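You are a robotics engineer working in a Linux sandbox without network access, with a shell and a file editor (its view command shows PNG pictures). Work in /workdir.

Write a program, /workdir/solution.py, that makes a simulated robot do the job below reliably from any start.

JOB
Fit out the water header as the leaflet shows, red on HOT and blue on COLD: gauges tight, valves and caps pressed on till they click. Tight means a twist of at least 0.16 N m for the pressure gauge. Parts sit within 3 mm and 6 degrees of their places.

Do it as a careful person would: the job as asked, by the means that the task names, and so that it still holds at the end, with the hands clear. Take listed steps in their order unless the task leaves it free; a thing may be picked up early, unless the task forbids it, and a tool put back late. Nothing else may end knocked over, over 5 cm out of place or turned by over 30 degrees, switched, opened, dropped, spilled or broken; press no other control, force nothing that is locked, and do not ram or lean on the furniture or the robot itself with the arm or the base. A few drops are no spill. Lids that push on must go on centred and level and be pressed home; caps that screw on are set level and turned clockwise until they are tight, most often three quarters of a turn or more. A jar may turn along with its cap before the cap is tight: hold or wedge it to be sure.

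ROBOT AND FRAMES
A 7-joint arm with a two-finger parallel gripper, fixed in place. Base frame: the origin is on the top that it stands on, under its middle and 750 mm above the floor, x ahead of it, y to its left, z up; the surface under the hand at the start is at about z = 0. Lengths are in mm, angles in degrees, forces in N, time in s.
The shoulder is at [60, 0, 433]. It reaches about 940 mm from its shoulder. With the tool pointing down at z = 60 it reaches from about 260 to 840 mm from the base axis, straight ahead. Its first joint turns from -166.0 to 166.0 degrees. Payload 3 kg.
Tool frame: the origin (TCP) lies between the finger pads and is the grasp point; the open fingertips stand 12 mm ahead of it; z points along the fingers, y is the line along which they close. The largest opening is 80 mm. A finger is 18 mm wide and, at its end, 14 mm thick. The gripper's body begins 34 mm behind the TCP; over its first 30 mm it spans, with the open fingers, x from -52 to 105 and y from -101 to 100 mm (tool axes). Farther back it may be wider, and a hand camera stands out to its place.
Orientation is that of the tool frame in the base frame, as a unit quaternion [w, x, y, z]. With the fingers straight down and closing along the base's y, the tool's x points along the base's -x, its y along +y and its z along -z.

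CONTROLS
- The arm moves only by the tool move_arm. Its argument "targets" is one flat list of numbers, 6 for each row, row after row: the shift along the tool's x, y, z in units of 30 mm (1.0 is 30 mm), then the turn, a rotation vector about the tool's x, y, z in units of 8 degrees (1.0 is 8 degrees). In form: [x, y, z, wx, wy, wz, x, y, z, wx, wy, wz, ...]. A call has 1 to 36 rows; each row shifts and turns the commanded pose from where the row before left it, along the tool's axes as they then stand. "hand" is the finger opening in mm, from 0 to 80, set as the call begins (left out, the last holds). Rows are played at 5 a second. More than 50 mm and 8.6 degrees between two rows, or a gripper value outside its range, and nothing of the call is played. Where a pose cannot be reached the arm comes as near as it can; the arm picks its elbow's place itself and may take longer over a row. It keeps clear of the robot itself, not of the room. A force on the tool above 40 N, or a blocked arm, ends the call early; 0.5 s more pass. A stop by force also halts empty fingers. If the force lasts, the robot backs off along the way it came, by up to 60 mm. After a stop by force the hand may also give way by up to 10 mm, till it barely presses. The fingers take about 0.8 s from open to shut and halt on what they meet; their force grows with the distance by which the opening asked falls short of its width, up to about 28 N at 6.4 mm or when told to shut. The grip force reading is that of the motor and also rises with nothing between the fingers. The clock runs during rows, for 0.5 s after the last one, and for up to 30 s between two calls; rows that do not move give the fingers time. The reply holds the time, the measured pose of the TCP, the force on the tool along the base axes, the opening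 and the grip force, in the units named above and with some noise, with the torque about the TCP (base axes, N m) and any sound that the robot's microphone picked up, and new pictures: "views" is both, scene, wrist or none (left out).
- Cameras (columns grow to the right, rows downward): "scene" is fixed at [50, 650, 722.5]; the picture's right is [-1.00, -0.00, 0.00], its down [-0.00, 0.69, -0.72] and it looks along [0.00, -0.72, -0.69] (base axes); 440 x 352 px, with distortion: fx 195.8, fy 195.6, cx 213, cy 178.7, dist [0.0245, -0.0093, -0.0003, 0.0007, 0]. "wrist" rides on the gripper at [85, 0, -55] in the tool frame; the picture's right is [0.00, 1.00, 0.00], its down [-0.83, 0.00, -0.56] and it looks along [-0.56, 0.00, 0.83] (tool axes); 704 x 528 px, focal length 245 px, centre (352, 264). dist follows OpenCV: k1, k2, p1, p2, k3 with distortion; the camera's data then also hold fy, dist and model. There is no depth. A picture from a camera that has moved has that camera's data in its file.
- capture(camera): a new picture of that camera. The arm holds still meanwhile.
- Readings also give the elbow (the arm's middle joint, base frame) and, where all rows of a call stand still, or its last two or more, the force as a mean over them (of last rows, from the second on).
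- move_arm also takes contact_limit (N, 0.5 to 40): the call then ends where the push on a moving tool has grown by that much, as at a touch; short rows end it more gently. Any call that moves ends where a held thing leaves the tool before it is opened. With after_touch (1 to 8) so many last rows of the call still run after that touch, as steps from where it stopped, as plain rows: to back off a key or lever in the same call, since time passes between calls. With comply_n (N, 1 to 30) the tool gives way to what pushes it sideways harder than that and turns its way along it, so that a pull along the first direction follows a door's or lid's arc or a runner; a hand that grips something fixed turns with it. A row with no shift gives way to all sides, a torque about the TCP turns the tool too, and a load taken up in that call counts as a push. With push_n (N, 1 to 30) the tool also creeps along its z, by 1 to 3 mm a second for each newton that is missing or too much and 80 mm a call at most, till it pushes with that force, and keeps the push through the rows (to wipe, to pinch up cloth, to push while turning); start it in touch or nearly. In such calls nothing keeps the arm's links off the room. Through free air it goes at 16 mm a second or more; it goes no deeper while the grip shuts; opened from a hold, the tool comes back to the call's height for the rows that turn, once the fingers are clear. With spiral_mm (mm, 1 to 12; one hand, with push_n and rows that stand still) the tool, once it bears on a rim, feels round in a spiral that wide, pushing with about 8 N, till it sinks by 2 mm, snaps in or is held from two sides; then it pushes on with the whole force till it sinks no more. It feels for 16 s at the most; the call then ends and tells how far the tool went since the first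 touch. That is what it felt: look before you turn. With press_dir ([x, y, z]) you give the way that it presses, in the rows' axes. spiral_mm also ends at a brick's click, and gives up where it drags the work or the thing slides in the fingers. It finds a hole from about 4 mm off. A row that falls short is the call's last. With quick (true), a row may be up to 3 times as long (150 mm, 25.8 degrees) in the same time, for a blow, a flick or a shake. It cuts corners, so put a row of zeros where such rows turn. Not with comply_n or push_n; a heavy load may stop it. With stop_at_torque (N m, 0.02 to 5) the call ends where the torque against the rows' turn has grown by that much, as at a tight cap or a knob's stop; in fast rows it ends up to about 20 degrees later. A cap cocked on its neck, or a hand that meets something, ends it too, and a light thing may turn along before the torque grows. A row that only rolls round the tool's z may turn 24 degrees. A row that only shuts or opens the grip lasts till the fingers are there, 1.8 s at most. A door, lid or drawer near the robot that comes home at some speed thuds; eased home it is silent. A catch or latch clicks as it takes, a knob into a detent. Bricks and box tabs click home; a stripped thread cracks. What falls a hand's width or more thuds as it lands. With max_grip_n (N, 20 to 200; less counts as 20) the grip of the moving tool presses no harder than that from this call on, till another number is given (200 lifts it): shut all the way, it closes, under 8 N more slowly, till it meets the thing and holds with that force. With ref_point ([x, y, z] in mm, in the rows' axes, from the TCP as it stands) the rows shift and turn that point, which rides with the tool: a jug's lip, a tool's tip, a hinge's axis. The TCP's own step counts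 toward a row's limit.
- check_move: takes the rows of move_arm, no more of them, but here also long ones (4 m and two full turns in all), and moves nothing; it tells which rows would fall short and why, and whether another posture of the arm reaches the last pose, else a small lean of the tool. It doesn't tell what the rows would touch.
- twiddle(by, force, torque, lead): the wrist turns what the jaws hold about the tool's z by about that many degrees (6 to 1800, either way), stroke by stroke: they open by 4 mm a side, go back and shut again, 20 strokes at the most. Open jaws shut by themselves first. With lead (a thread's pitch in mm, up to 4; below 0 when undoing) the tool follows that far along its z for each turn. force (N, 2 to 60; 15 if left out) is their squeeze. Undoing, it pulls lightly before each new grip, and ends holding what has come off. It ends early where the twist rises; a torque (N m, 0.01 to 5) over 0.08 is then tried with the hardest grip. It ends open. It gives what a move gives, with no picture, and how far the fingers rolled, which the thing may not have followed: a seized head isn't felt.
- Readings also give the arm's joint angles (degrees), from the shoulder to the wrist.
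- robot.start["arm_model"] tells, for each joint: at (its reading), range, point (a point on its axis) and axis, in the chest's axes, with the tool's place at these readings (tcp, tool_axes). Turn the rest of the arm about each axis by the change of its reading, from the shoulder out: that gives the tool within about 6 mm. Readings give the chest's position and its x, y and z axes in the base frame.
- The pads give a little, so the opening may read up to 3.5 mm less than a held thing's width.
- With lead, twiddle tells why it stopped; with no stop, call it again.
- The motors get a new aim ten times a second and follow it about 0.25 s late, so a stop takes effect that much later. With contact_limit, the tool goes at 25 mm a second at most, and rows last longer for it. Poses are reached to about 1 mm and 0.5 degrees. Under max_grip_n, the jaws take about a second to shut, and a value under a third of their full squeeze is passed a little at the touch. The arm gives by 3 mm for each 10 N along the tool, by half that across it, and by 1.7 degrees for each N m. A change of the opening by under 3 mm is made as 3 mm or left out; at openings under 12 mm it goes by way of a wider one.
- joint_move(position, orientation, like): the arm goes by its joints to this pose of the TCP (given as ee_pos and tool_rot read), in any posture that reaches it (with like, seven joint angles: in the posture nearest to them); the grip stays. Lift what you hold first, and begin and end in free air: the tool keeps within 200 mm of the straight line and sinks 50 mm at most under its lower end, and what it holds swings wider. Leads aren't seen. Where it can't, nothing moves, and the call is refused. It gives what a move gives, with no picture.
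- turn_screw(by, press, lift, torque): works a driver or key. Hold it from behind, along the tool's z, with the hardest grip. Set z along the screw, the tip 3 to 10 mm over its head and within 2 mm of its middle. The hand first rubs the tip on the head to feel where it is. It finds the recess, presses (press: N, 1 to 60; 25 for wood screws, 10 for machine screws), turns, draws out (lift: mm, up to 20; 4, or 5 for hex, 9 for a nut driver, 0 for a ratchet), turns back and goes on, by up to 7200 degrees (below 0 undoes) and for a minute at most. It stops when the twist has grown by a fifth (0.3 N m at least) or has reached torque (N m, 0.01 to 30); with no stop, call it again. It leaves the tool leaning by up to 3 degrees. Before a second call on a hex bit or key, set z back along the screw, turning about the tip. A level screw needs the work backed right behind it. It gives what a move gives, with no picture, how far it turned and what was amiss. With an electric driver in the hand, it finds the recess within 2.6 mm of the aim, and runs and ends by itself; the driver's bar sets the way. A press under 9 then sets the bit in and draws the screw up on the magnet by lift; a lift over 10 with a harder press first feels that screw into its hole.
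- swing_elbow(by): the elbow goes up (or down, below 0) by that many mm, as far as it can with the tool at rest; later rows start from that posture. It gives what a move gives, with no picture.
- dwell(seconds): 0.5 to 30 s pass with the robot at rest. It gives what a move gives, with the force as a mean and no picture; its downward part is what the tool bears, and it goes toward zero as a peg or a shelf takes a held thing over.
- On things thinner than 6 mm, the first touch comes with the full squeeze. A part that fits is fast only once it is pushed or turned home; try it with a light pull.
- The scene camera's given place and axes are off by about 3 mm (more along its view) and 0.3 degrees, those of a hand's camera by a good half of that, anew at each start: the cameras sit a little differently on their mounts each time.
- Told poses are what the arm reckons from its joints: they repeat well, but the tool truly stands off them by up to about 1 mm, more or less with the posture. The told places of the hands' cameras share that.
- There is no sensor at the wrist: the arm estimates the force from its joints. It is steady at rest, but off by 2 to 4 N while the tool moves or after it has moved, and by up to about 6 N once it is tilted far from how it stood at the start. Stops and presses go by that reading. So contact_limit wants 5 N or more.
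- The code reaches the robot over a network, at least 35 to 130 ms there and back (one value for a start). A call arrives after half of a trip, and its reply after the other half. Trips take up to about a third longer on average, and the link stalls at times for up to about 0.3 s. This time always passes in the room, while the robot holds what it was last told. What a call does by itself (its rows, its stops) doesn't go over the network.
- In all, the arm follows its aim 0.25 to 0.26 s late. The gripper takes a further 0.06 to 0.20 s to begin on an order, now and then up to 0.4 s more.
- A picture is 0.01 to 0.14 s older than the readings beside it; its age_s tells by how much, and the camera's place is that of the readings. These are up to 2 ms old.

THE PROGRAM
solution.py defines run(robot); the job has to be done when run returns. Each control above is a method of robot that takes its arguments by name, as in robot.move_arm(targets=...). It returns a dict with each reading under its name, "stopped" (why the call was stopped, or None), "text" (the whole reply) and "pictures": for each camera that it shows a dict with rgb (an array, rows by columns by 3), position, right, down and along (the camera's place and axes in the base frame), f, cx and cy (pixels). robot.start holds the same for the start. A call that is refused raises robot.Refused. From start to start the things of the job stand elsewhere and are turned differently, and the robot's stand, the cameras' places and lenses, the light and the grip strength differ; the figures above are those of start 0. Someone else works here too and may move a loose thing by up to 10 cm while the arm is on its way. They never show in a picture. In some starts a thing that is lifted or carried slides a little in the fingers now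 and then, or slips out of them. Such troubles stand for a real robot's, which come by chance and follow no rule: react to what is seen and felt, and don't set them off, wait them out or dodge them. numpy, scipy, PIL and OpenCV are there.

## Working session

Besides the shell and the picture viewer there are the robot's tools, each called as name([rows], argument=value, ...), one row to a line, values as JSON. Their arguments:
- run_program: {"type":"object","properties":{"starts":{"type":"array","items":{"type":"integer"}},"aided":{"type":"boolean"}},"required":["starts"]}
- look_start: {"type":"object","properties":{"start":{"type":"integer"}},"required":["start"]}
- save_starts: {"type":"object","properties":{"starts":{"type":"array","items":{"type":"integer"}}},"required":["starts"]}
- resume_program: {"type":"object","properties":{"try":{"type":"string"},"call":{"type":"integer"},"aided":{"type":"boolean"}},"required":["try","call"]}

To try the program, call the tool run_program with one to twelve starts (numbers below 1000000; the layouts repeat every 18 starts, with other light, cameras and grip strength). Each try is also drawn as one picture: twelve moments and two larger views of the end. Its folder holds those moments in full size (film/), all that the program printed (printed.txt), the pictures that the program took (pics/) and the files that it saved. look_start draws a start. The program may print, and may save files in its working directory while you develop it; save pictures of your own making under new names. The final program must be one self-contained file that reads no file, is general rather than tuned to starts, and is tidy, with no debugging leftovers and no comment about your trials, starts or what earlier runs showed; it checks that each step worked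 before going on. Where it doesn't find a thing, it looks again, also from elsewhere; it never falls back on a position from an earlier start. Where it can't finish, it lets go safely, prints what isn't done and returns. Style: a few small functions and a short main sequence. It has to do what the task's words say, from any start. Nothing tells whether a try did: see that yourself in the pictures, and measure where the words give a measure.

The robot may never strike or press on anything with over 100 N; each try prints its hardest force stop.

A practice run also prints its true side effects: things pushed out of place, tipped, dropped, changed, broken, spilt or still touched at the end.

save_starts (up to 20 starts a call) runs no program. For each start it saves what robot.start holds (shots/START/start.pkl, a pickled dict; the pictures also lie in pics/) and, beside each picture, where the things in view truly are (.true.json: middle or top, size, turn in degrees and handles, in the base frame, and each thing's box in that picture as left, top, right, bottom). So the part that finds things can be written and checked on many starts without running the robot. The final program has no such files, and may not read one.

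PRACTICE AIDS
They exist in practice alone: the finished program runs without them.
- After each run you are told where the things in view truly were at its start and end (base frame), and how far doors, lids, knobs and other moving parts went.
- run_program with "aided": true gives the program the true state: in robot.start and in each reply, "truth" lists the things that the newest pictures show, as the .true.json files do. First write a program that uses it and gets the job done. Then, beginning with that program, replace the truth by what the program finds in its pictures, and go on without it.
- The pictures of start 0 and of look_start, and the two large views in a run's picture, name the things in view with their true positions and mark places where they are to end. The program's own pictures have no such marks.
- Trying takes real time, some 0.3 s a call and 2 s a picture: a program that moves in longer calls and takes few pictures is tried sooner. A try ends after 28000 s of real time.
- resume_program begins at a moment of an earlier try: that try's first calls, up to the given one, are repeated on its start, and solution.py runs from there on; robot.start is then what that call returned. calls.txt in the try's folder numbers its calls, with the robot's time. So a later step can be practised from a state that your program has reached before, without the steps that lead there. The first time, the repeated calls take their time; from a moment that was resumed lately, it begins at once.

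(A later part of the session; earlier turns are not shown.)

View /workdir/view/a.png

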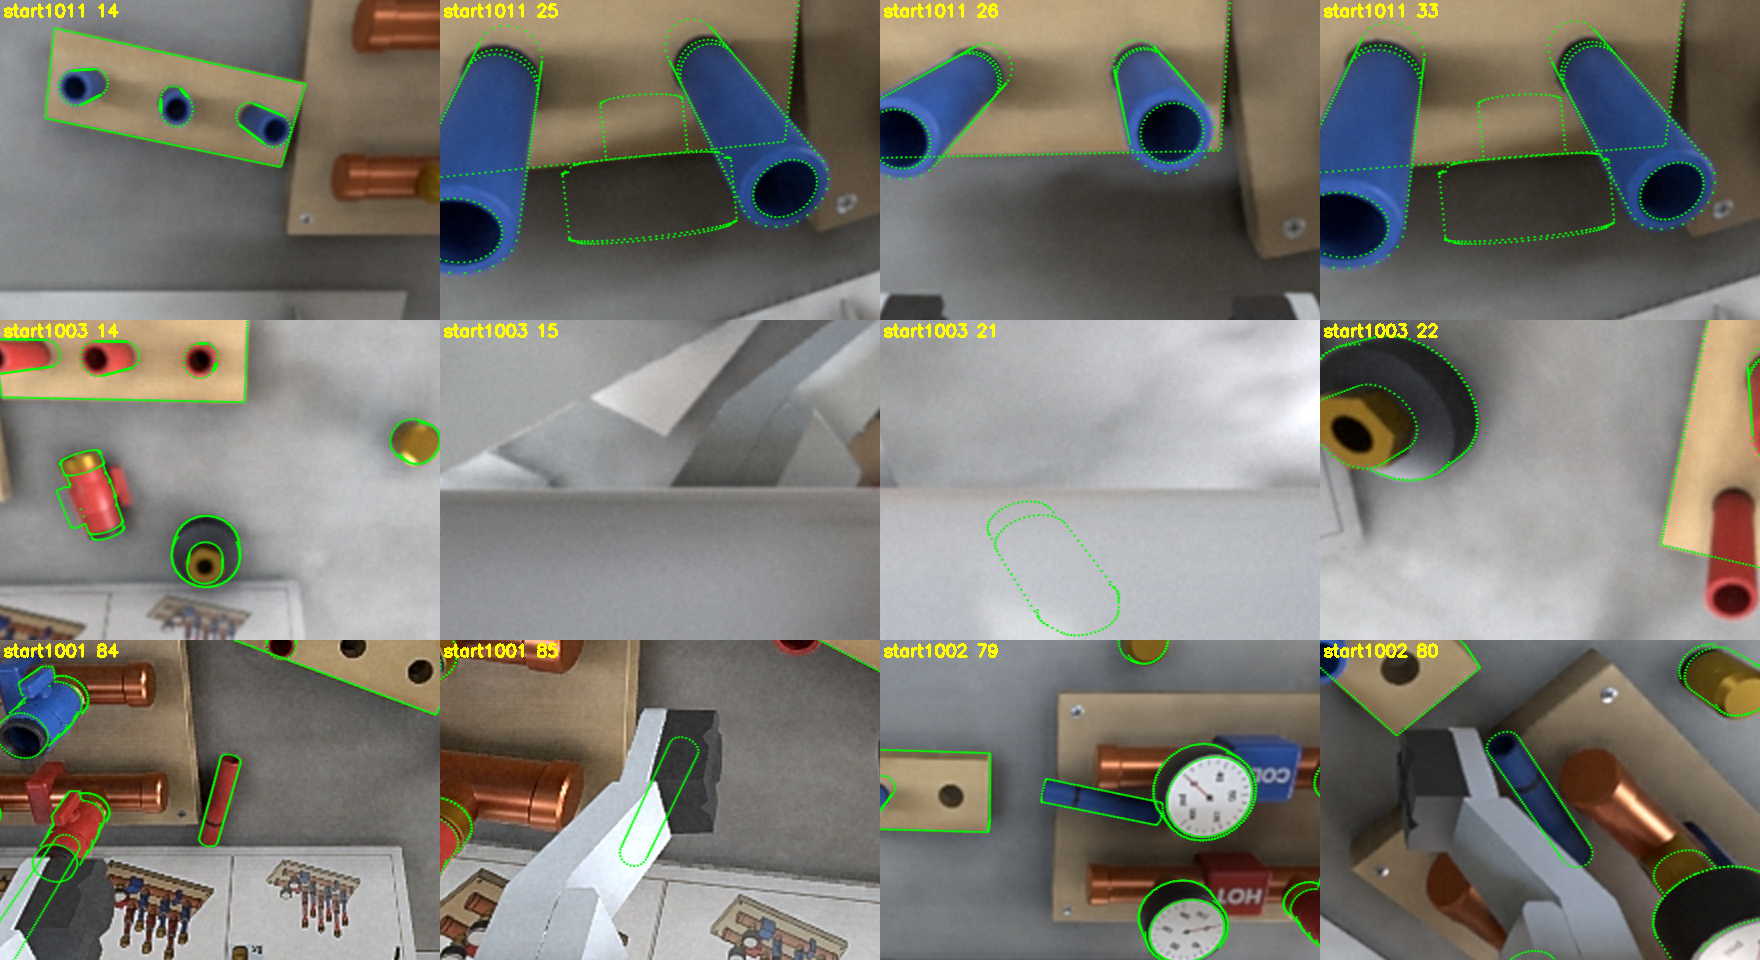

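```bash
cd /workdir && ls && wc -l src/* && cat build.sh && cat src/a_base.py src/b_shapes.py src/c_models.py
```

```text
__pycache__
build.sh
dev
pics
runs
shots
solution.py
src
start0
view
   85 src/a_base.py
  107 src/b_shapes.py
   96 src/c_models.py
  298 src/d_vision.py
  285 src/e_scene.py
  174 src/f_arm.py
  264 src/g_plan.py
  411 src/h_job.py
 1720 total
#!/bin/bash
cd /workdir
if [ "$1" = final ]; then cat src/*.py | grep -v '#DBG' > solution.py; else cat src/*.py dev/dbg.py "$@" > solution.py; fi
python3 -m py_compile solution.py && wc -l solution.py
"""Fit out the water header: gauges, valves, pipe stubs and test caps, in the leaflet's order.

Lengths are mm, angles degrees. Poses are 4x4 matrices in the base frame. A part's own z runs
from its foot to its top; a valve's lever points along its own x.
"""
import contextlib
import copy
import functools
import itertools

import cv2
import numpy as np
from scipy.spatial import cKDTree
from scipy.spatial.transform import Rotation

X, Y, Z = np.eye(3)


# ---------------------------------------------------------------- geometry

def pose(at=(0, 0, 0), turn=(0, 0, 0)):
    """The pose at a point, turned by a rotation vector."""
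    T = np.eye(4)
    T[:3, :3] = cv2.Rodrigues(np.radians(np.asarray(turn, float)))[0]
    T[:3, 3] = at
    return T


def inverse(T):
    out = np.eye(4)
    out[:3, :3] = T[:3, :3].T
    out[:3, 3] = -T[:3, 3] @ T[:3, :3]
    return out


def apply(T, points):
    return np.asarray(points, float) @ T[:3, :3].T + T[:3, 3]


def shifted(T, by):
    return pose(by) @ T


def unit(v):
    return v / np.maximum(np.linalg.norm(v, axis=-1, keepdims=True), 1e-9)


def heading(v):
    return np.degrees(np.arctan2(v[1], v[0]))


def towards(angle):
    return np.array([np.cos(np.radians(angle)), np.sin(np.radians(angle)), 0.0])


def angle_between(a, b):
    return np.degrees(np.arccos(np.clip(unit(a) @ unit(b), -1, 1)))


def turn_between(A, B):
    """The rotation vector, in A's axes, that turns A into B."""
    return Rotation.from_matrix(A[:3, :3].T @ B[:3, :3]).as_rotvec(degrees=True)


def alike(A, B, shift, turn):
    return np.linalg.norm((A - B)[:3, 3]) < shift and np.linalg.norm(turn_between(A, B)) < turn


def spaced(path, step, turn=8.0):
    """The path with poses put in, so that none is more than a step or a turn from the one before."""
    out = [path[0]]
    for A, B in zip(path, path[1:]):
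        shift, swing = B[:3, 3] - A[:3, 3], turn_between(A, B)
        n = int(max(np.linalg.norm(shift) / step, np.linalg.norm(swing) / turn)) + 1
        out += [shifted(A @ pose(turn=swing * t), shift * t) for t in np.arange(1, n + 1) / n]
    return out


def wrapped(angle):
    return (angle + 180) % 360 - 180


def hand_pose(at, yaw, pitch=0.0, roll=0.0):
    """Fingers down, the camera looking towards yaw; pitch swings the fingers that way."""
    return pose(at, Z * yaw) @ pose(turn=X * roll) @ pose(turn=Y * (180 - pitch))


# ---------------------------------------------------------------- shapes

PAINTS = RED, BLUE, BRASS, COPPER, WOOD, BLACK, WHITE = range(7)
NOTHING = -1


class Piece:
    """A convex solid of one paint between two polygons."""

    def __init__(self, paint, foot, top):
        self.paint, n = paint, len(foot)
        self.corners = np.vstack([foot, top])
        self.middle = self.corners.mean(0)
        self.radius = np.linalg.norm(self.corners - self.middle, axis=1).max()
        after = np.roll(np.arange(n), -1)
        end = unit(np.cross(top[1] - top[0], top[2] - top[1]))
        self.normals = np.vstack([unit(np.cross(foot[after] - foot, top - foot)), -end, end])
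        self.offsets = (self.normals * np.vstack([foot, foot[:1], top[:1]])).sum(1)
        self.edges = [edge for i, j in enumerate(after) for edge in
                      ((foot[i], foot[j], i, n), (top[i], top[j], i, n + 1), (foot[j], top[j], i, j))]
        self.faces = [(foot[i], foot[j], top[j], top[i]) for i, j in enumerate(after)]
        for ring in (foot, top):
            self.faces += [(ring[i], ring[j], ring.mean(0), ring.mean(0)) for i, j in enumerate(after)]
        self.face_normals = self.normals[np.r_[0:n, [n] * n, [n + 1] * n]]


def drum(paint, z0, z1, r0, r1=None, at=np.eye(4), sides=24):
    angles = np.arange(sides) * 2 * np.pi / sides
    ring = np.c_[np.cos(angles), np.sin(angles), 0 * angles] * (1 + (np.pi / sides) ** 2 / 6)
    return Piece(paint, apply(at, ring * r0 + Z * z0), apply(at, ring * (r1 or r0) + Z * z1))


def block(paint, xs, ys, zs):
    ring = np.array([[xs[i], ys[j], 0.0] for i, j in ((0, 0), (1, 0), (1, 1), (0, 1))])
    return Piece(paint, ring + Z * zs[0], ring + Z * zs[1])


def taper(foot, top, at=np.eye(4)):
    """A solid between two level rectangles, each given as (xs, ys, z)."""
    return Piece(WHITE, *(apply(at, block(WHITE, xs, ys, (z, z + 1)).corners[:4]) for xs, ys, z in (foot, top)))


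class Shape:
    """Pieces joined into one thing, with points spread along its edges and over its skin.
    Its creases are rings (z, radius) that show from close by, though the paint does not change there."""

    def __init__(self, pieces, edge_step=1.5, skin_step=4.0, dots=110, creases=()):
        self.pieces = pieces
        self.creases = np.array([np.r_[towards(a) * r + Z * z, towards(a + 90)]
                                 for z, r in creases for a in range(0, 360, 8)]).reshape(-1, 6)
        edges, skin = [], []
        for piece in pieces:
            for a, b, i, j in piece.edges:
                n = max(1, round(np.linalg.norm(b - a) / edge_step))
                edges += [np.r_[a + (b - a) * t, unit(b - a), piece.normals[i], piece.normals[j],
                                piece.middle, piece.paint] for t in (np.arange(n) + 0.5) / n]
            for (a, b, c, d), normal in zip(piece.faces, piece.face_normals):
                area = np.linalg.norm(np.cross(c - a, d - b)) / 2
                m, n = (max(1, round(np.linalg.norm(side) / skin_step)) for side in (b - a, d - a))
                for s, t in itertools.product((np.arange(m) + 0.5) / m, (np.arange(n) + 0.5) / n):
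                    point = (a + (b - a) * s) * (1 - t) + (d + (c - d) * s) * t
                    share = area / (m * n) * (2 * (1 - t) if (c == d).all() else 1)
                    skin.append(np.r_[point, normal, share, piece.paint])
        self.edges, skin = np.array(edges), np.array(skin)
        self.skin = skin[~self.contains(skin[:, :3] + 0.3 * skin[:, 3:6])]
        sharp = (self.edges[:, 6:9] * self.edges[:, 9:12]).sum(1) < 0.6
        self.points = np.vstack([self.skin[:, :3], self.edges[sharp, :3][::2]])
        area = np.cumsum(self.skin[:, 6])
        self.dots = self.skin[np.searchsorted(area, (np.arange(dots) + 0.5) / dots * area[-1])]
        self.dots[:, 6] = area[-1] / dots

    def contains(self, points):
        return np.any([(points @ p.normals.T < p.offsets).all(1) for p in self.pieces], axis=0)

    def cast(self, eye, points):
        """Paint first met by the rays from eye through points, and where (1 at the point)."""
        rays = points - eye
        paint, reach = np.full(len(rays), NOTHING), np.full(len(rays), np.inf)
        for p in self.pieces:
            near = np.linalg.norm(np.cross(unit(rays), p.middle - eye), axis=1) < p.radius
            near = np.flatnonzero(near)
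            slope = rays[near] @ p.normals.T + 1e-12
            t = (p.offsets - p.normals @ eye) / slope
            enter, leave = np.where(slope < 0, t, 0).max(1), np.where(slope > 0, t, np.inf).min(1)
            hit = (enter < leave) & (enter < reach[near])
            paint[near[hit]], reach[near[hit]] = p.paint, enter[hit]
        return paint, reach

    def outline(self, eye, focal):
        """Seen borders between paints: points, outward directions, inner and outer paints."""
        sight = self.edges[:, :3] - eye
        e = self.edges[(sight * self.edges[:, 6:9]).sum(1) * (sight * self.edges[:, 9:12]).sum(1) < 0]
        points, paint = e[:, :3], e[:, 15].astype(int)
        out = unit(np.cross(e[:, 3:6], points - eye))
        out *= np.sign((out * (points - e[:, 12:15])).sum(1, keepdims=True))
        far = np.linalg.norm(points - eye, axis=1)
        pixel = out * far[:, None] / focal
        _, reach = self.cast(eye, points + 0.1 * pixel)
        inner, outer = self.cast(eye, points - pixel)[0], self.cast(eye, points + 1.5 * pixel)[0]
        seen = (inner == paint) & (outer != paint) & ((1 - reach) * far < 1.0)
        sight = self.creases[:, :3] - eye
        own, reach = self.cast(eye, self.creases[:, :3])
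        shows = (abs(1 - reach) * far.mean() < 0.6) & (far.mean() < 0.9 * focal)
        creases = self.creases[:, :3], unit(np.cross(self.creases[:, 3:], sight)), own, own
        return [np.concatenate([a[seen], b[shows]]) for a, b in zip((points, out, paint, outer), creases)]


# ---------------------------------------------------------------- the things of the job

# The header's frame: origin between the middle spigots, x towards the gauges, y towards HOT.
SPIGOT_TOP, NIPPLE_TOP, NIPPLE_X, SPIGOT_XS = 72.5, 68.0, 165.0, (-75.0, 0.0, 75.0)
ROW_Y = {RED: 42.0, BLUE: -42.0}
BOARD = block(WOOD, (-139.7, 239.3), (-84.7, 84.7), (0, 18.1))
BENCH_X, BENCH_Y = (-545, 645), (-545, 150)


def header_shape():
    pieces = [BOARD]
    for paint, y in ROW_Y.items():
        along, nipple = pose((0, y, 36.2), Y * 90), pose((NIPPLE_X, y, 0))
        pieces += [drum(COPPER, *size, at=along)
                   for size in ((-121, 216, 13.1), (-121.1, -109.2, 14.6), (204.1, 216.1, 14.6))]
        pieces += [block(paint, xs, (y - 16.8, y + 16.8), (18, 50.7)) for xs in ((-45.2, -30.8), (96.8, 139.3))]
        pieces += [drum(BRASS, 42, 56.5, 11.4, at=nipple), drum(BRASS, 56.5, NIPPLE_TOP, 5.8, at=nipple)]
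        for spigot in (pose((x, y, 0)) for x in SPIGOT_XS):
            pieces += [drum(COPPER, 42, 56.5, 11.4, at=spigot), drum(COPPER, 56.5, SPIGOT_TOP, 7.7, at=spigot)]
    return Shape(pieces, 3, 6, 600)


HEADER = header_shape()
LEAFLET_X = -165
LEAFLET = Shape([taper(((-290, 280), (0, 30), 0), ((-290, 280), (150, 180), 260))], 3, 10)
# The hand comes down from above, so what overhangs counts as solid all the way down.
BACK_SIGN = Shape([block(WHITE, (138, 568), (134, 200), (0, 5)), block(WHITE, (136, 568), (176, 330), (0, 260))]
                  + [taper(((x - 7, x + 7), (138, 180), 0), ((x - 7, x + 7), (176, 180), 95)) for x in (225, 479)], 3, 12)
SACK_TRUCK = Shape([block(BLACK, (-730, -665), (-260, -30), (0, 425))], 3, 12)
MAST = np.array([-150.0, 180.0, 0.0])
ROBOT_STAND = Shape([block(BLACK, (-204, 151), (-134, 219), (0, 104)), drum(WHITE, 100, 330, 75, at=pose(X * 60), sides=16),
                     drum(WHITE, 100, 850, 28, at=pose(MAST), sides=12)], 3, 10)


class Kind:
    """A sort of thing: its shape, the ways it rests (tilt, roll), its width between the pads,
    where along it they may hold it, and the tilt from which it still comes to stand."""

    def __init__(self, name, paint, pieces, stances, width=0.0, holds=(), sway=0.0, creases=()):
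        self.name, self.paint, self.stances, self.width, self.holds = name, paint, stances, width, holds
        self.shape, self.sway = Shape(pieces, creases=creases), sway
        self.corners = np.vstack([piece.corners for piece in pieces])
        self.length = self.corners[:, 2].max()
        self.middle = Z * self.length / 2


def valve(name, paint):
    profile = ((8.4, 12.7), (15.5, 12.7), (21.4, 13.65), (32.7, 13.65), (38.7, 12.7), (52.1, 12.7))
    pieces = [drum(paint, z0, z1, r0, r1) for (z0, r0), (z1, r1) in zip(profile, profile[1:])]
    pieces += [drum(BRASS, 0, 1, 12.7, 13.7), drum(BRASS, 1, 8.4, 13.7), drum(BLACK, 52.1, 57, 11.85),
               drum(paint, 12, 18, 4, at=pose(Z * 28, Y * 90), sides=12),
               block(paint, (17.5, 24.3), (-3.1, 3.1), (14.9, 41.5))]
    return Kind(name, paint, pieces, ((90, 65), (90, -65), (0, 0), (180, 0)), 25, (48.5, 50, 51.5, 5), 10,
                ((0, 9.6), (57, 9.8)))


def stub(name, paint):
    return Kind(name, paint, [drum(paint, 0, 80, 7.85)], ((0, 0), (90, 0)), 16, (69, 40, 11), 6,
                ((0, 5.7), (20.7, 7.85), (24.2, 7.85), (80, 5.7)))


VALVES = {RED: valve("red valve", RED), BLUE: valve("blue valve", BLUE)}
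STUBS = {RED: stub("red stub", RED), BLUE: stub("blue stub", BLUE)}
CAP = Kind("cap", BRASS, [drum(BLACK, 0, 5.1, 12), drum(BRASS, 5.1, 24.2, 12.9), drum(BRASS, 24.2, 27.2, 12.9, 10)],
           ((0, 0), (90, 0), (180, 0)), 26, (16.5, 11), 20, ((0, 9.8), (17.6, 12.9), (24.2, 12.9), (27.2, 10)))
GAUGE = Kind("gauge", WHITE, [drum(BRASS, 0, 17.3, 12), drum(BLACK, 17.3, 19.3, 21.5, 24.5), drum(BLACK, 19.3, 37.8, 24.55),
                              drum(BLACK, 37.8, 38.7, 24.55, 22.8), drum(WHITE, 38.3, 38.8, 22.1)],
             ((0, 0), (57, 0), (90, 0), (180, 0)), 50, (28.3,), 17)
RACK = Kind("rack", WOOD, [block(WOOD, (-75, 75), (-25, 25), (0, 24))], ((0, 0),), 50)
HOLES = ((-50, 0, 5), (0, 0, 5), (50, 0, 5))
KIT = {VALVES[RED]: 3, VALVES[BLUE]: 3, CAP: 6, GAUGE: 2, RACK: 2, STUBS[RED]: 3, STUBS[BLUE]: 3}
VALVE_SEAT, STUB_SEAT, CAP_SEAT, GAUGE_SEAT = 56.5, 94.5, 155.5, 56.0


class Step:
    """A part, its seat on the header, the height of the mouth that leads to the seat, and the height
    under which the part's foot is surely past the rim. A stub's step knows that of its cap."""

    def __init__(self, kind, seat, mouth, place, cap=None):
        self.kind, self.seat, self.mouth, self.cap, self.name = kind, seat, mouth, cap, f"{kind.name} on {place}"
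        self.entered = mouth - (1.2 if kind in VALVES.values() else 0.4 * (mouth - seat[2, 3]))


def steps(header):
    """The steps in the leaflet's order."""
    sides = {RED: "HOT", BLUE: "COLD"}
    gauges = [Step(GAUGE, header @ pose((NIPPLE_X, y, GAUGE_SEAT)), NIPPLE_TOP, sides[p]) for p, y in ROW_Y.items()]
    valves, stubs, caps = [], [], []
    for paint, (n, x) in itertools.product(ROW_Y, enumerate(SPIGOT_XS, 1)):
        at, place = header @ pose((x, ROW_Y[paint], 0)), f"{sides[paint]} outlet {n}"
        valves.append(Step(VALVES[paint], at @ pose(Z * VALVE_SEAT, -Z * 90), SPIGOT_TOP, place))
        caps.append(Step(CAP, at @ pose(Z * CAP_SEAT), STUB_SEAT + STUBS[paint].length, place))
        stubs.append(Step(STUBS[paint], at @ pose(Z * STUB_SEAT), VALVE_SEAT + VALVES[paint].length, place, caps[-1]))
    return gauges + valves + stubs + caps
```

```bash
cd /workdir && cat src/d_vision.py
```

```text
# ---------------------------------------------------------------- seeing

CAMERA_IN_TOOL = pose((85, 0, -55)) @ pose(turn=-Y * 34.22) @ pose(turn=Z * 90)
PAD_Z = 3.7


def ramp(value, zero, one):
    return np.clip((value - zero) / (one - zero), 0, 1)


def grey_of(pictures):
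    """The colour that grey things have in these pictures."""
    colours = np.vstack([p["rgb"][::6, ::6].reshape(-1, 3) for p in pictures]) + 0.5
    colours = colours[(colours.min(1) > 0.65 * colours.max(1)) & (abs(colours.max(1) - 140) < 105)]
    return np.median(colours / colours.mean(1, keepdims=True), 0)


def paint_maps(rgb):
    """How much each pixel looks like each paint, from 0 to 1."""
    hue, sat, val = cv2.split(cv2.cvtColor(cv2.GaussianBlur(rgb, (0, 0), 0.7), cv2.COLOR_RGB2HSV))
    hue = (hue + 60) % 360 - 60
    lit = ramp(val, 0.04, 0.10)
    around = cv2.resize(cv2.medianBlur((val[::4, ::4] * 255).astype(np.uint8), 41), val.shape[::-1]) / 255

    def band(low, high, soft):
        return ramp(hue, low - soft, low + soft) * ramp(hue, high + soft, high - soft) * lit

    red = band(-25, 11, 3) * ramp(sat, 0.22, 0.5)
    blue = band(200, 245, 10) * ramp(sat, 0.18, 0.42)
    brass = np.maximum(band(31, 65, 3) * ramp(sat, 0.42, 0.58), band(44, 68, 3) * ramp(sat, 0.15, 0.25) * ramp(val, 0.6, 0.8))
    copper = band(11, 28, 3) * ramp(sat, 0.4, 0.52)
    wood = band(24, 44, 3) * ramp(sat, 0.11, 0.19) * ramp(sat, 0.62, 0.5)
    black = ramp(val / (around + 0.01), 0.8, 0.5) * np.maximum(ramp(sat, 0.4, 0.25), ramp(val, 0.16, 0.1))
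    white = ramp(val / (around + 0.01), 0.9, 1.25) * ramp(sat, 0.2, 0.1)
    return np.float32([red, blue, brass, copper, wood, black, white])


def finger_pieces(gap):
    """The pads and the fingers, in the tool frame."""
    def level(side, x, y0, y1, z):
        y0, y1 = sorted((side * (gap / 2 + y0), side * (gap / 2 + y1)))
        return np.array([[-x, y0, z], [x, y0, z], [x, y1, z], [-x, y1, z]], float)

    pieces = []
    for side in (-1, 1):
        pieces += [Piece(BLACK, level(side, 9, 0, 8, -5), level(side, 9, 0, 8, 12)),
                   Piece(WHITE, level(side, 9, 8, 14, -5), level(side, 9, 8, 14, 12)),
                   Piece(WHITE, level(side, 10.5, 16, 26.5, -25), level(side, 9, 7, 15, -5)),
                   Piece(WHITE, level(side, 10.5, 9, 26.5, -36), level(side, 10.5, 9, 26.5, -25))]
    return pieces


class View:
    """One picture of the hand's camera; mount is that camera's offset from its told place."""

    def __init__(self, picture, gap, grey, mount=np.eye(4)):
        self.rgb = np.minimum(picture["rgb"] / (255 * grey), 1).astype(np.float32)
        self.focal, self.centre = picture["f"], np.array([picture["cx"], picture["cy"]]) - 0.5
        self.told = pose(picture["position"])
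        self.told[:3, :3] = Rotation.from_matrix(
            np.c_[picture["right"], picture["down"], picture["along"]]).as_matrix()
        self.tool, self.gap = self.told @ inverse(CAMERA_IN_TOOL), gap
        self.paints = paint_maps(self.rgb)
        self.set_mount(mount)

    def set_mount(self, mount):
        """clear is where the hand does not hide the room; open is what no known thing explains."""
        self.camera = self.told @ mount
        hand = np.zeros(self.rgb.shape[:2], np.uint8)
        for piece in finger_pieces(self.gap) + [block(WHITE, (-24, 24), (-101, 101), (-64, -34))]:
            cv2.fillConvexPoly(hand, self.hull(piece, self.tool), 1, shift=3)
        hand[[0, -1]] = hand[:, [0, -1]] = 1
        self.clear = 1 - cv2.dilate(hand, np.ones((5, 5))).astype(np.float32)
        self.open = self.clear.copy()

    def hide(self, shape, T):
        """Take out the pixels of a thing that stands in front of what is sought."""
        mask = np.zeros(self.rgb.shape[:2], np.uint8)
        for piece in shape.pieces:
            cv2.fillConvexPoly(mask, self.hull(piece, T), 1, shift=3)
        free = 1 - cv2.dilate(mask, np.ones((9, 9)))
        self.clear, self.open = self.clear * free, self.open * free

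    def colourless(self):
        """This view with all that is red or blue closed, since it may stand in front of what is sought."""
        view = copy.copy(self)
        view.open = self.open * (cv2.dilate(self.paints[RED] + self.paints[BLUE], np.ones((3, 3))) < 0.3)
        return view

    def hull(self, piece, T):
        """The piece's outline in eighths of a pixel."""
        corners = np.clip(self.project(apply(T, piece.corners)), -3000, 3000)
        return cv2.convexHull(np.round(8 * corners).astype(np.int32))[:, 0]

    def window(self, hulls):
        corners = np.vstack(hulls) // 8
        low, high = (np.clip(c, 0, self.rgb.shape[1::-1]) for c in (corners.min(0) - 7, corners.max(0) + 8))
        return low.astype(np.int32), np.s_[low[1]:high[1], low[0]:high[0]]

    def explain(self, shape, T):
        """Close the pixels that show this thing."""
        for piece in shape.pieces:
            hull = self.hull(piece, T)
            low, window = self.window([hull])
            mask = np.zeros(self.open[window].shape, np.uint8)
            if mask.size:
                cv2.fillConvexPoly(mask, hull - 8 * low, 1, shift=3)
                mask = cv2.dilate(mask, np.ones((5, 5))) & (self.paints[piece.paint][window] > 0.3)
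                self.open[window] *= 1 - cv2.dilate(mask, np.ones((3, 3)))

    def cover(self, kind, T):
        """Pixels that show the thing's paints, open pixels that should, all of its pixels, and spill."""
        eye = apply(inverse(T), self.camera[:3, 3])
        pieces = sorted(kind.shape.pieces, key=lambda p: -np.linalg.norm(p.middle - eye))
        hulls = [self.hull(piece, T) for piece in pieces]
        low, window = self.window(hulls)
        free = self.open[window]
        if not free.size or apply(inverse(self.camera) @ T, kind.corners)[:, 2].min() < 10:
            return np.zeros(4)
        label = np.zeros(free.shape, np.uint8)
        for piece, hull in zip(pieces, hulls):
            cv2.fillConvexPoly(label, hull - 8 * low, piece.paint + 1, shift=3)
        paints, inside = self.paints[(slice(None),) + window], np.minimum(label, 1)
        shown = sum((paints[p] * free)[label == p + 1].sum() for p in {piece.paint for piece in pieces})
        rim = cv2.dilate(inside, np.ones((9, 9))) - cv2.dilate(inside, np.ones((3, 3)))
        due, whole = (free * inside).sum(), cv2.contourArea(cv2.convexHull(np.vstack(hulls))) / 64
        return np.array([shown, due, whole, due * (paints[kind.paint] * free * rim).sum() / (rim.sum() + 1)])

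    def project(self, points):
        p = apply(inverse(self.camera), points)
        return self.centre + self.focal * p[..., :2] / np.maximum(p[..., 2:], 1.0)

    def on_level(self, pixels, z):
        """Where the rays through pixels come down to a height."""
        pixels = (np.asarray(pixels, float) - self.centre) / self.focal
        rays = pixels @ self.camera[:3, :2].T + self.camera[:3, 2]
        return self.camera[:3, 3] + rays * (z - self.camera[2, 3]) / np.minimum(rays[..., 2:], -1e-3)


def sample(image, pixels):
    """The image's values at pixels (rows by columns by 2); zero outside."""
    return cv2.remap(image, np.clip(pixels, -9, 9999).astype(np.float32), None, cv2.INTER_LINEAR)


def sample_paints(view, paints, pixels):
    out = np.zeros(pixels.shape[:2], np.float32)
    for paint in set(paints) - {NOTHING}:
        out[paints == paint] = sample(view.paints[paint], pixels[paints == paint])
    return out


def find_borders(view, shape, T, reach):
    """Seek the shape's borders within reach pixels of where pose T puts them."""
    points, out, inner, outer = shape.outline(apply(inverse(T), view.camera[:3, 3]), view.focal)
    pixels = view.project(apply(T, points))
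    seen = sample(view.clear, pixels[None])[0] > 0.99
    points, out, inner, outer, pixels = (a[seen] for a in (points, out, inner, outer, pixels))
    if not len(points):
        return points, pixels, pixels, np.zeros(0)
    normal = unit(view.project(apply(T, points + 0.1 * out)) - pixels)
    along = np.cross(out, points - apply(inverse(T), view.camera[:3, 3]))
    along = unit(view.project(apply(T, points + 0.1 * unit(along))) - pixels)
    normal = unit(normal - along * (normal * along).sum(1, keepdims=True))
    steps = np.arange(-2 * reach - 6, 2 * reach + 7) / 2
    line = pixels[:, None] + normal[:, None] * steps[None, :, None]
    colour = sum(sample(view.rgb, line + along[:, None] * k) for k in (-1, 0, 1)) / 3
    change = np.zeros(line.shape[:2])
    change[:, 1:-1] = np.linalg.norm(colour[:, 2:] - colour[:, :-2], axis=2)
    own, other = sample_paints(view, inner, line), sample_paints(view, outer, line)
    likely = np.roll(own, 4, 1) * (1 - np.roll(own, -4, 1))
    likely *= np.where(outer[:, None] == NOTHING, 1, 0.3 + 0.7 * np.roll(other, -4, 1))
    likely[inner == outer] = 0.7
    score = change * likely * np.exp(-0.5 * (steps / reach) ** 2) * (abs(steps) <= reach)
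    rows, best = np.arange(len(points))[:, None], score.argmax(1)[:, None]
    near = np.clip(best + np.arange(-2, 3), 0, len(steps) - 1)
    near = np.clip(near[rows, change[rows, near].argmax(1)[:, None]] + np.arange(-3, 4), 0, len(steps) - 1)
    peak = np.maximum(change[rows, near] - 0.5 * change[rows, near].max(1, keepdims=True), 0) + 1e-9
    found = pixels + normal * ((peak * steps[near]).sum(1) / peak.sum(1))[:, None]
    return points, found, normal, ramp(score.max(1), 0.008, 0.04)


def nudged(T, frame, step):
    """T after a shift and a turn (six numbers) in the axes and about the origin of frame."""
    return frame @ pose(step[:3], step[3:]) @ inverse(frame) @ T


def misfit(view, borders, T):
    """Pixels by which the shape at T misses the borders found, weighted."""
    points, found, normal, weight = borders
    return np.sqrt(weight) * ((view.project(apply(T, points)) - found) * normal).sum(1)


def agreement(view, shape, T):
    """The share of the shape's outline that the view shows within a pixel of where T puts it."""
    points, found, normal, weight = find_borders(view, shape, T, 4)
    return weight[abs(misfit(view, (points, found, normal, 1), T)) < 1].sum() / (len(points) + 10)


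def adjust(views, shape, placed, slack, reaches):
    """The step, of about slack at most, with which placed(view, step) lays the shape on its borders."""
    step, slack = np.zeros(len(slack)), np.array(slack, float)
    for reach in reaches:
        borders = [find_borders(view, shape, placed(view, step * slack), reach) for view in views]

        def misses(s):
            return np.concatenate([misfit(v, b, placed(v, s * slack)) for v, b in zip(views, borders)])

        for _ in range(3):
            miss = misses(step)
            slope = np.array([misses(step + 1e-3 * e) - miss for e in np.eye(len(step))]) / 1e-3
            trusted = slope / (1 + (4 * miss / reach) ** 2)
            step -= np.linalg.solve(trusted @ slope.T + np.eye(len(step)), trusted @ miss + step)
    return step * slack


def fit(views, shape, guess, frame, slack, reaches=(8, 4, 2, 2)):
    """The pose near guess that the views show; slack is given in frame's axes."""
    return nudged(guess, frame, adjust(views, shape, lambda _, s: nudged(guess, frame, s), slack, reaches))


def calibrate(views, header):
    """The header's pose and the camera's mount, from views in which the camera sits as told."""
    def level(s):
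        return header @ pose((s[0], s[1], 0), Z * s[2])

    def placed(view, s):
        return view.camera @ inverse(view.told @ pose(s[3:6], s[6:])) @ level(s)

    step = adjust(views, HEADER, placed, (5, 5, 1, 1, 1, 1.5, 0.1, 0.1, 0.1), (8, 5, 3, 2, 2))
    return level(step), pose(step[3:6], step[6:])


def match(views, shape, poses):
    """A quick test of many poses: the open pixels that show the shape's paints, and those that should."""
    dots, poses = shape.dots, np.array(poses)
    points = (poses[:, :3, :3] @ dots[:, :3].T + poses[:, :3, 3:]).transpose(2, 0, 1)
    normals = (poses[:, :3, :3] @ dots[:, 3:6].T).transpose(2, 0, 1)
    shown, due = np.zeros(len(poses)), np.zeros(len(poses))
    for view in views:
        back = view.camera[:3, 3] - points
        depth = np.maximum(-back @ view.camera[:3, 2], 1)
        pixels = view.project(points)
        area = dots[0, 6] * np.maximum(np.einsum("ijk,ijk->ij", normals, back), 0) * view.focal ** 2 / depth ** 3
        area *= sample(view.open, pixels) * (depth > 20)
        shown += (area * sample_paints(view, dots[:, 7].astype(int), pixels)).sum(0)
        due += area.sum(0)
    return shown, due


def spots(view, paint, z, least):
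    """Middles, at height z, of the patches of a paint that cover at least so many square mm."""
    mask = (view.paints[paint] * view.clear > 0.5).astype(np.uint8)
    _, _, stats, middles = cv2.connectedComponentsWithStats(cv2.morphologyEx(mask, cv2.MORPH_OPEN, np.ones((2, 2))))
    places = view.on_level(middles[1:], z)
    depth = (places - view.camera[:3, 3]) @ view.camera[:3, 2]
    area = stats[1:, cv2.CC_STAT_AREA] * (depth / view.focal) ** 2
    return places[(area > least) & (area < 12000) & (np.linalg.norm(places, axis=1) < 1000)]


def level_frame(T):
    return pose(T[:3, 3])


def find_header(views):
    """The header's pose from a red and a blue clamp side by side, or None."""
    guesses = []
    for view in views:
        for red, blue in itertools.product(spots(view, RED, 48, 250), spots(view, BLUE, 48, 250)):
            if 60 < np.linalg.norm(red - blue) < 110:
                across = pose((red + blue) / 2 * [1, 1, 0], Z * (heading(red - blue) - 90))
                guesses += [across @ pose(turn=Z * turn) @ pose(-X * x)
                            for x in (117.5, -37.5) for turn in (-8, -4, 0, 4, 8)]
    if not guesses:
        return None
    shown, due = match(views, HEADER, guesses)
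    best = guesses[np.argmax(shown - 0.4 * due)]
    best = fit(views, HEADER, best, level_frame(best), (20, 20, 1, 0.01, 0.01, 5), (10, 6, 3, 2))
    shown, due = match(views, HEADER, [best])
    print("   header", shown, due, best[:3, 3])  #DBG
    return pose(best[:3, 3] * [1, 1, 0], Z * heading(best[:, 0])) if shown[0] > 0.4 * due[0] > 1000 else None


def find_leaflet(views, header):
    """The pose of the leaflet's foot, from the step in brightness along its lower edge."""
    strip = np.dstack(np.meshgrid(np.arange(-130, 131, 6.0), np.arange(-45, 45.0), 0))
    best, found = 0.3, header @ pose((LEAFLET_X, 105, 0))
    for turn in np.arange(-9, 9.1, 0.5):
        T, steps = header @ pose((LEAFLET_X, 140, 0), Z * turn), np.zeros(len(strip))
        for view in views:
            pixels = view.project(apply(T, strip))
            if sample(view.clear, pixels).min() > 0.9:
                light = np.log(sample(view.rgb, pixels).mean(2) + 0.02)
                steps += np.percentile(cv2.filter2D(light, -1, np.sign(np.arange(-5, 6))[:, None] / 5), 30, axis=1)
        if steps.max() > best:
            best, found = steps.max(), T @ pose(Y * (strip[steps.argmax(), 0, 1] - 7.5))
    return found
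```

```bash
cd /workdir && cat src/e_scene.py
```

```text
# ---------------------------------------------------------------- where the things are

class Thing:
    def __init__(self, kind, T):
        self.kind, self.pose = kind, T

    @property
    def centre(self):
        return apply(self.pose, self.kind.middle)

    @property
    def tilt(self):
        return angle_between(self.pose[:3, 2], Z)

    @property
    def on_end(self):
        return abs(self.tilt - 90) > 80

    @property
    def points(self):
        return apply(self.pose, self.kind.shape.points)


def resting(kind, turned, at):
    """The pose, turned as given, with the middle over a point and the lowest corner at its height."""
    T = shifted(turned, at - apply(turned, kind.middle))
    return shifted(T, Z * (at[2] - apply(T, kind.corners)[:, 2].min()))


def come_to_rest(thing):
    """A thing that was let go on the bench, in the stance that it will take."""
    kind, T = thing.kind, thing.pose
    tilt = min((tilt for tilt, _ in kind.stances), key=lambda tilt: abs(tilt - thing.tilt))
    turned = pose(turn=unit(np.cross(Z, T[:3, 2])) * (tilt - thing.tilt)) @ T
    return Thing(kind, resting(kind, turned, thing.centre * [1, 1, 0]))


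def best_views(views, thing, count=3):
    """The views that show most of the thing."""
    sizes = np.array([view.cover(thing.kind, thing.pose)[1] for view in views])
    return [views[i] for i in np.argsort(-sizes)[:count] if sizes[i] > max(30, 0.1 * sizes.max())]


def judge(views, thing):
    """The share of the thing's open pixels that bear it out, their number, and the share in sight."""
    covers = np.array([view.cover(thing.kind, thing.pose) for view in views]).reshape(-1, 4)
    shown, due, _, spill = covers.sum(0)
    return (shown - 0.5 * spill) / (due + 1), due, max(covers[:, 1] / (covers[:, 2] + 30), default=0)


def gone(views, thing):
    """Whether views from above, with all known things explained, show something else in the thing's place."""
    _, due, in_sight = judge([v for v in views if angle_between(v.camera[:3, 3] - thing.centre, Z) < 62], thing)
    return in_sight > 0.6 and due > 100


def find_lever(views, kind, T):
    """A valve's pose, rolled about its axis to where its lever shows."""
    def score(rolled):
        return sum(view.cover(kind, rolled)[:2] @ (1, -0.5) for view in views)

    return max((T @ pose(turn=Z * roll) for roll in range(0, 360, 12)), key=score)


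def settle(views, thing, reaches=(8, 4, 2), rise=0.1):
    """Fit a thing's pose to the views; one that stands may be about rise higher or lower."""
    kind = thing.kind
    frame = pose(thing.centre, Z * heading(thing.pose[:, 2]))
    loose = len(views) > 1
    slack = (4, 4, rise, rise, rise, 8) if thing.on_end else (4, 4, 0.3 + loose, 10, 0.5 + 2 * loose, 6)
    T = thing.pose
    if kind in VALVES.values():
        T = find_lever(views, kind, fit(views, kind.shape, T, frame, slack, reaches[:1]))
    return Thing(kind, fit(views, kind.shape, T, frame, slack, reaches))


def climb(score, start, steps):
    """A local maximum of score, by ever smaller steps along each of the directions given."""
    best = score(start), start
    for scale in (1, 1, 0.5, 0.5, 0.25):
        for step in steps:
            best = max(best, *((score(s), s) for s in (best[1] + scale * step, best[1] - scale * step)), key=lambda b: b[0])
    return best[1]


def likeness(view, thing):
    """How well a close view bears a thing out, by its edges and by its paints."""
    return agreement(view, thing.kind.shape, thing.pose) + judge([view], thing)[0]


def find_in_hand(view, kind, held):
    """A held part's pose in the tool frame; it may have slid down or swung between the pads."""
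    shape, pads, before = kind.shape, view.tool @ pose(Z * PAD_Z), view.tool @ held

    def slid(by):
        return nudged(before, pads, (by[0], 0, by[1], 0, by[2], 0))

    def score(by):
        return view.cover(kind, slid(by)) @ (1, -0.5, 0, 0)

    def merit(T):
        return likeness(view, Thing(kind, T)) - 0.04 * (T is not kept) - 0.04 * (angle_between(T[:3, 2], before[:3, 2]) > 2)

    best = kept = fit([view], shape, before, pads, (1, 0.3, 0.5, 0.3, 1, 3), (10, 5, 3, 2))
    if agreement(view, shape, kept) < 0.8:
        ways = np.array([[2.5, 0, 0], [0, 3, 0], [0, 0, 6], [-2, 3, 0], [1, 0, -5], [1, 0, 5]])
        starts = [before] + [slid(climb(score, np.array([0, 3.0, swing]), ways)) for swing in range(-36, 37, 18)]
        fits = [fit([view], shape, T, pads, (4, 0.3, 4, 0.3, 6, 4), (10, 5, 3, 2, 2)) for T in starts]
        fits += [fit([view], shape, shifted(before, -Z * sunk), pads, (0.7, 0.3, 1.5, 0.3, 0.7, 3), (10, 5, 3, 2))
                 for sunk in (3, 6, 9, 12)]
        best = max([kept, *fits], key=merit)
    print("   held" if best is kept else "   SLID", kind.name, (inverse(pads) @ best @ inverse(before) @ pads)[:3, 3], turn_between(pads, best @ inverse(before) @ pads), round(merit(kept), 2), round(merit(best), 2))  #DBG
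    return inverse(view.tool) @ best


def rivals(view, thing):
    """A thing in each of its stances, placed so that the view would show it where it shows this one."""
    kind, floor = thing.kind, Z * max(0, thing.points[:, 2].min())
    for tilt, roll in kind.stances:
        for yaw in range(0, 360, 20) if tilt % 180 else [0]:
            rival = Thing(kind, resting(kind, pose(turn=Z * yaw) @ pose(turn=Y * tilt) @ pose(turn=Z * roll), floor))
            yield Thing(kind, shifted(rival.pose, view.on_level(view.project(thing.centre), rival.centre[2]) - rival.centre))


def closer_look(view, thing):
    """The thing as a close view shows it; it may lie otherwise than it seemed to from afar."""
    def score(T):
        return view.cover(kind, T) @ (1, -0.5, 0, 0)

    kind, reaches = thing.kind, (12, 6, 3, 2)
    found = [settle([view], thing, reaches, 0.4)]
    if agreement(view, kind.shape, found[0].pose) < 0.62:
        by = climb(lambda by: score(shifted(thing.pose, by)), 0 * Z, 8 * np.array([X, Y, X + Y, X - Y]))
        others = [] if kind in STUBS.values() else sorted(rivals(view, thing), key=lambda rival: -score(rival.pose))
        others = [Thing(kind, shifted(thing.pose, by))] + others[:20 if kind is CAP else 8]
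        found += [settle([view], other, reaches) for other in others]
    if kind in STUBS.values() and not thing.on_end:
        found.append(Thing(kind, found[0].pose @ pose(Z * kind.length, Y * 180)))
    print("   closer", round(likeness(view, found[0]), 2), round(max(likeness(view, t) for t in found), 2))  #DBG
    return max(found, key=lambda t: likeness(view, t) + 0.05 * (t is found[0]))


def find_on_seat(view, step):
    """The part that stands on a step's seat, at any depth from the mouth down, or None."""
    kind, fits = step.kind, []
    for rise in np.arange(0, step.mouth - step.seat[2, 3] + 2, 4):
        T = shifted(step.seat, Z * rise)
        if kind in VALVES.values():
            T = find_lever([view], kind, T)
        fits.append(fit([view], kind.shape, T, level_frame(T), (0.4, 0.4, 1.5, 0.7, 0.7, 8), (6, 3, 2)))
    thing = Thing(kind, max(fits, key=lambda T: agreement(view, kind.shape, T) - 0.004 * T[2, 3]))
    print("   on seat", round(judge([view], thing)[0], 2), round(judge([view], thing)[2], 2), round(agreement(view, kind.shape, thing.pose), 2))  #DBG
    return thing if likeness(view, thing) > 0.95 else None


def header_near(view, header, seat):
    """The small shift by which a close view shows the header off its pose, as it bears on one seat."""
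    return fit([view], HEADER, header, level_frame(seat), (1, 1, 1, 0.01, 0.01, 0.03), (4, 2, 2)) @ inverse(header)


def lean_of(view, header, step):
    """How far the top of a seated stub stands aside; it has some play in its valve."""
    seat = header_near(view, header, step.seat) @ step.seat
    seen = fit([view], step.kind.shape, seat, level_frame(seat), (0.2, 0.2, 0.2, 1.2, 1.2, 0.1))
    return apply(seen - seat, Z * step.kind.length) * [1, 1, 0]


def sits_home(thing, step):
    """Whether a part is seen down on its seat, as nearly as a view can tell, and a valve's lever where it belongs."""
    lever = angle_between(thing.pose[:3, 0], step.seat[:3, 0]) if step.kind in VALVES.values() else 0
    return (thing.pose - step.seat)[2, 3] < (2 if step.kind is GAUGE else 6 if step.cap else 4) and lever < 3


class Scene:
    """The header, the parts fitted to it and the loose things on the bench."""

    def __init__(self, header, leaflet):
        self.header, self.fitted, self.loose, self.held = header, [], [], None
        self.furniture = np.vstack([apply(leaflet, LEAFLET.points), apply(header, BACK_SIGN.points),
                                    apply(header, SACK_TRUCK.points), ROBOT_STAND.points])
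        grid = np.dstack(np.meshgrid(np.arange(*BENCH_X, 4.0), np.arange(*BENCH_Y, 4.0), 0))
        self.floor = BOARD.corners[:, 2].max() * (abs(grid - BOARD.middle) < np.ptp(BOARD.corners, axis=0) / 2)[..., :2].all(2)
        self.grid = apply(header, grid) + Z * self.floor[..., None]
        self.bench = ~ROBOT_STAND.contains((self.grid + 80 * Z).reshape(-1, 3)).reshape(self.floor.shape)

    def obstacles(self, without=None):
        things = [thing.points for thing in self.fitted + self.loose if thing is not without]
        return np.vstack([self.furniture, apply(self.header, HEADER.points)] + things)

    def from_edges(self, points, margin):
        """The shifts that would take points so far from the bench's open edges."""
        points = apply(inverse(self.header), points)
        low, high = (BENCH_X[0] + margin, BENCH_Y[0] + margin, -np.inf), (BENCH_X[1] - margin, np.inf, np.inf)
        return (np.clip(points, low, high) - points) @ self.header[:3, :3].T

    def missing(self, kind):
        return KIT[kind] - sum(thing.kind is kind for thing in self.fitted + self.loose + [self.held] if thing)

    def seeds(self, views, paint, height, size):
        """Points of the bench over which the views show a paint at that height."""
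        points, votes, weights = self.grid + Z * height, 0, 1e-3
        for view in views:
            pixels = view.project(points)
            weight = sample(view.open, pixels) * (300 / np.linalg.norm(points - view.camera[:3, 3], axis=2)) ** 4
            votes, weights = votes + weight * sample(view.paints[paint], pixels), weights + weight
        votes = cv2.blur(votes / weights, (size, size)) * self.bench
        order = np.argsort(-votes, axis=None)[:min(600, (votes > 0.4).sum())]
        return self.grid.reshape(-1, 3)[order]

    def guesses(self, views, kind, tilt, roll):
        """Likely things of one kind in one stance, no two of them at the same place."""
        headings = range(0, 360, 15) if tilt % 180 else range(0, 180, 10) if kind is RACK else (0,)
        turns = [resting(kind, pose(turn=Z * a) @ pose(turn=Y * tilt) @ pose(turn=Z * roll), 0 * Z) for a in headings]
        height = apply(turns[0], kind.middle)[2] if kind not in (GAUGE, RACK) else kind.length
        paint = BLACK if kind is GAUGE and tilt else kind.paint
        seeds = self.seeds(views, paint, height, 9 if kind in (GAUGE, RACK) else 3)
        poses = np.repeat([turns], len(seeds), axis=0)
        poses[..., :3, 3] += seeds[:, None]
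        poses, found = poses.reshape(-1, 4, 4), []
        if len(poses):
            shown, due = match(views, kind.shape, poses)
            centres, score = poses[:, :3] @ np.r_[kind.middle, 1], (shown - 0.45 * due) * (due > 40)
            while score.max() > 0 and len(found) < 2 * self.missing(kind) + 1:
                found.append(Thing(kind, poses[score.argmax()]))
                score[np.linalg.norm(centres - found[-1].centre, axis=1) < max(20, kind.width)] = 0
        return found

    def admit(self, views, things, least):
        """Enter the things that the views bear out, the best first, each pixel for one of them only."""
        def merit(thing):
            share, due, _ = judge(views, thing)
            return (share - 0.3) * due

        for thing in sorted(things, key=merit, reverse=True):
            share, _, in_sight = judge(views, thing)
            if 0.4 < share <= least and any(agreement(view, thing.kind.shape, thing.pose) > 0.75 for view in views):
                share = 1
            dots = apply(thing.pose, thing.kind.shape.dots[:, :3])
            clash = any(other.kind.shape.contains(apply(inverse(other.pose), dots)).mean() > 0.33
                        for other in self.loose + self.fitted)
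            if share > least and in_sight > 0.3 and not clash and self.missing(thing.kind) > 0:
                self.loose.append(thing)
                for view in views:
                    view.explain(thing.kind.shape, thing.pose)

    def seek(self, views, kind, usual):
        """Seek things of a kind: as they are laid out, or else in any stance."""
        if kind is RACK:
            views = [view.colourless() for view in views]
        if kind in STUBS.values():
            holes = [rack.pose @ pose(hole) for rack in self.loose if rack.kind is RACK for hole in HOLES]
            self.admit(views, [Thing(kind, hole) for hole in holes], 0.55)
        stances = kind.stances if not usual else kind.stances[:2 if kind in VALVES.values() else kind not in STUBS.values()]
        things = [thing for stance in stances if self.missing(kind) > 0 for thing in self.guesses(views, kind, *stance)]
        if kind is RACK:
            things = [Thing(kind, thing.pose @ pose(X * by)) for thing in things for by in range(-24, 25, 12)]
        things = [settle(best, thing) for thing in things if (best := best_views(views, thing))]
        self.admit(views, things, 0.65 if usual else 0.6)

    def explain(self, views):
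        for view in views:
            view.explain(HEADER, self.header)
            view.explain(ROBOT_STAND, np.eye(4))
            for thing in self.fitted + self.loose:
                view.explain(thing.kind.shape, thing.pose)

    def update(self, views):
        """Forget the things that are no longer where they were, and seek those that are missing."""
        self.explain(views)
        self.loose = [thing for thing in self.loose if not gone(views, thing)]
        for usual, kind in itertools.product((True, False), KIT):
            if self.missing(kind) > 0:
                self.seek(views, kind, usual)
                self.explain(views if kind is RACK else [])

    def recheck(self, view, thing):
        """Update the scene from a close view; returns the thing as it is now, if it is still about there."""
        self.loose.remove(thing)
        self.explain([view])
        self.admit([view], [closer_look(view, thing)], 0.6)
        self.update([view])
        return next((t for t in self.loose if t.kind is thing.kind and np.linalg.norm(t.centre - thing.centre) < 5
                     and angle_between(t.pose[:3, 2], thing.pose[:3, 2]) < 12), None)
```

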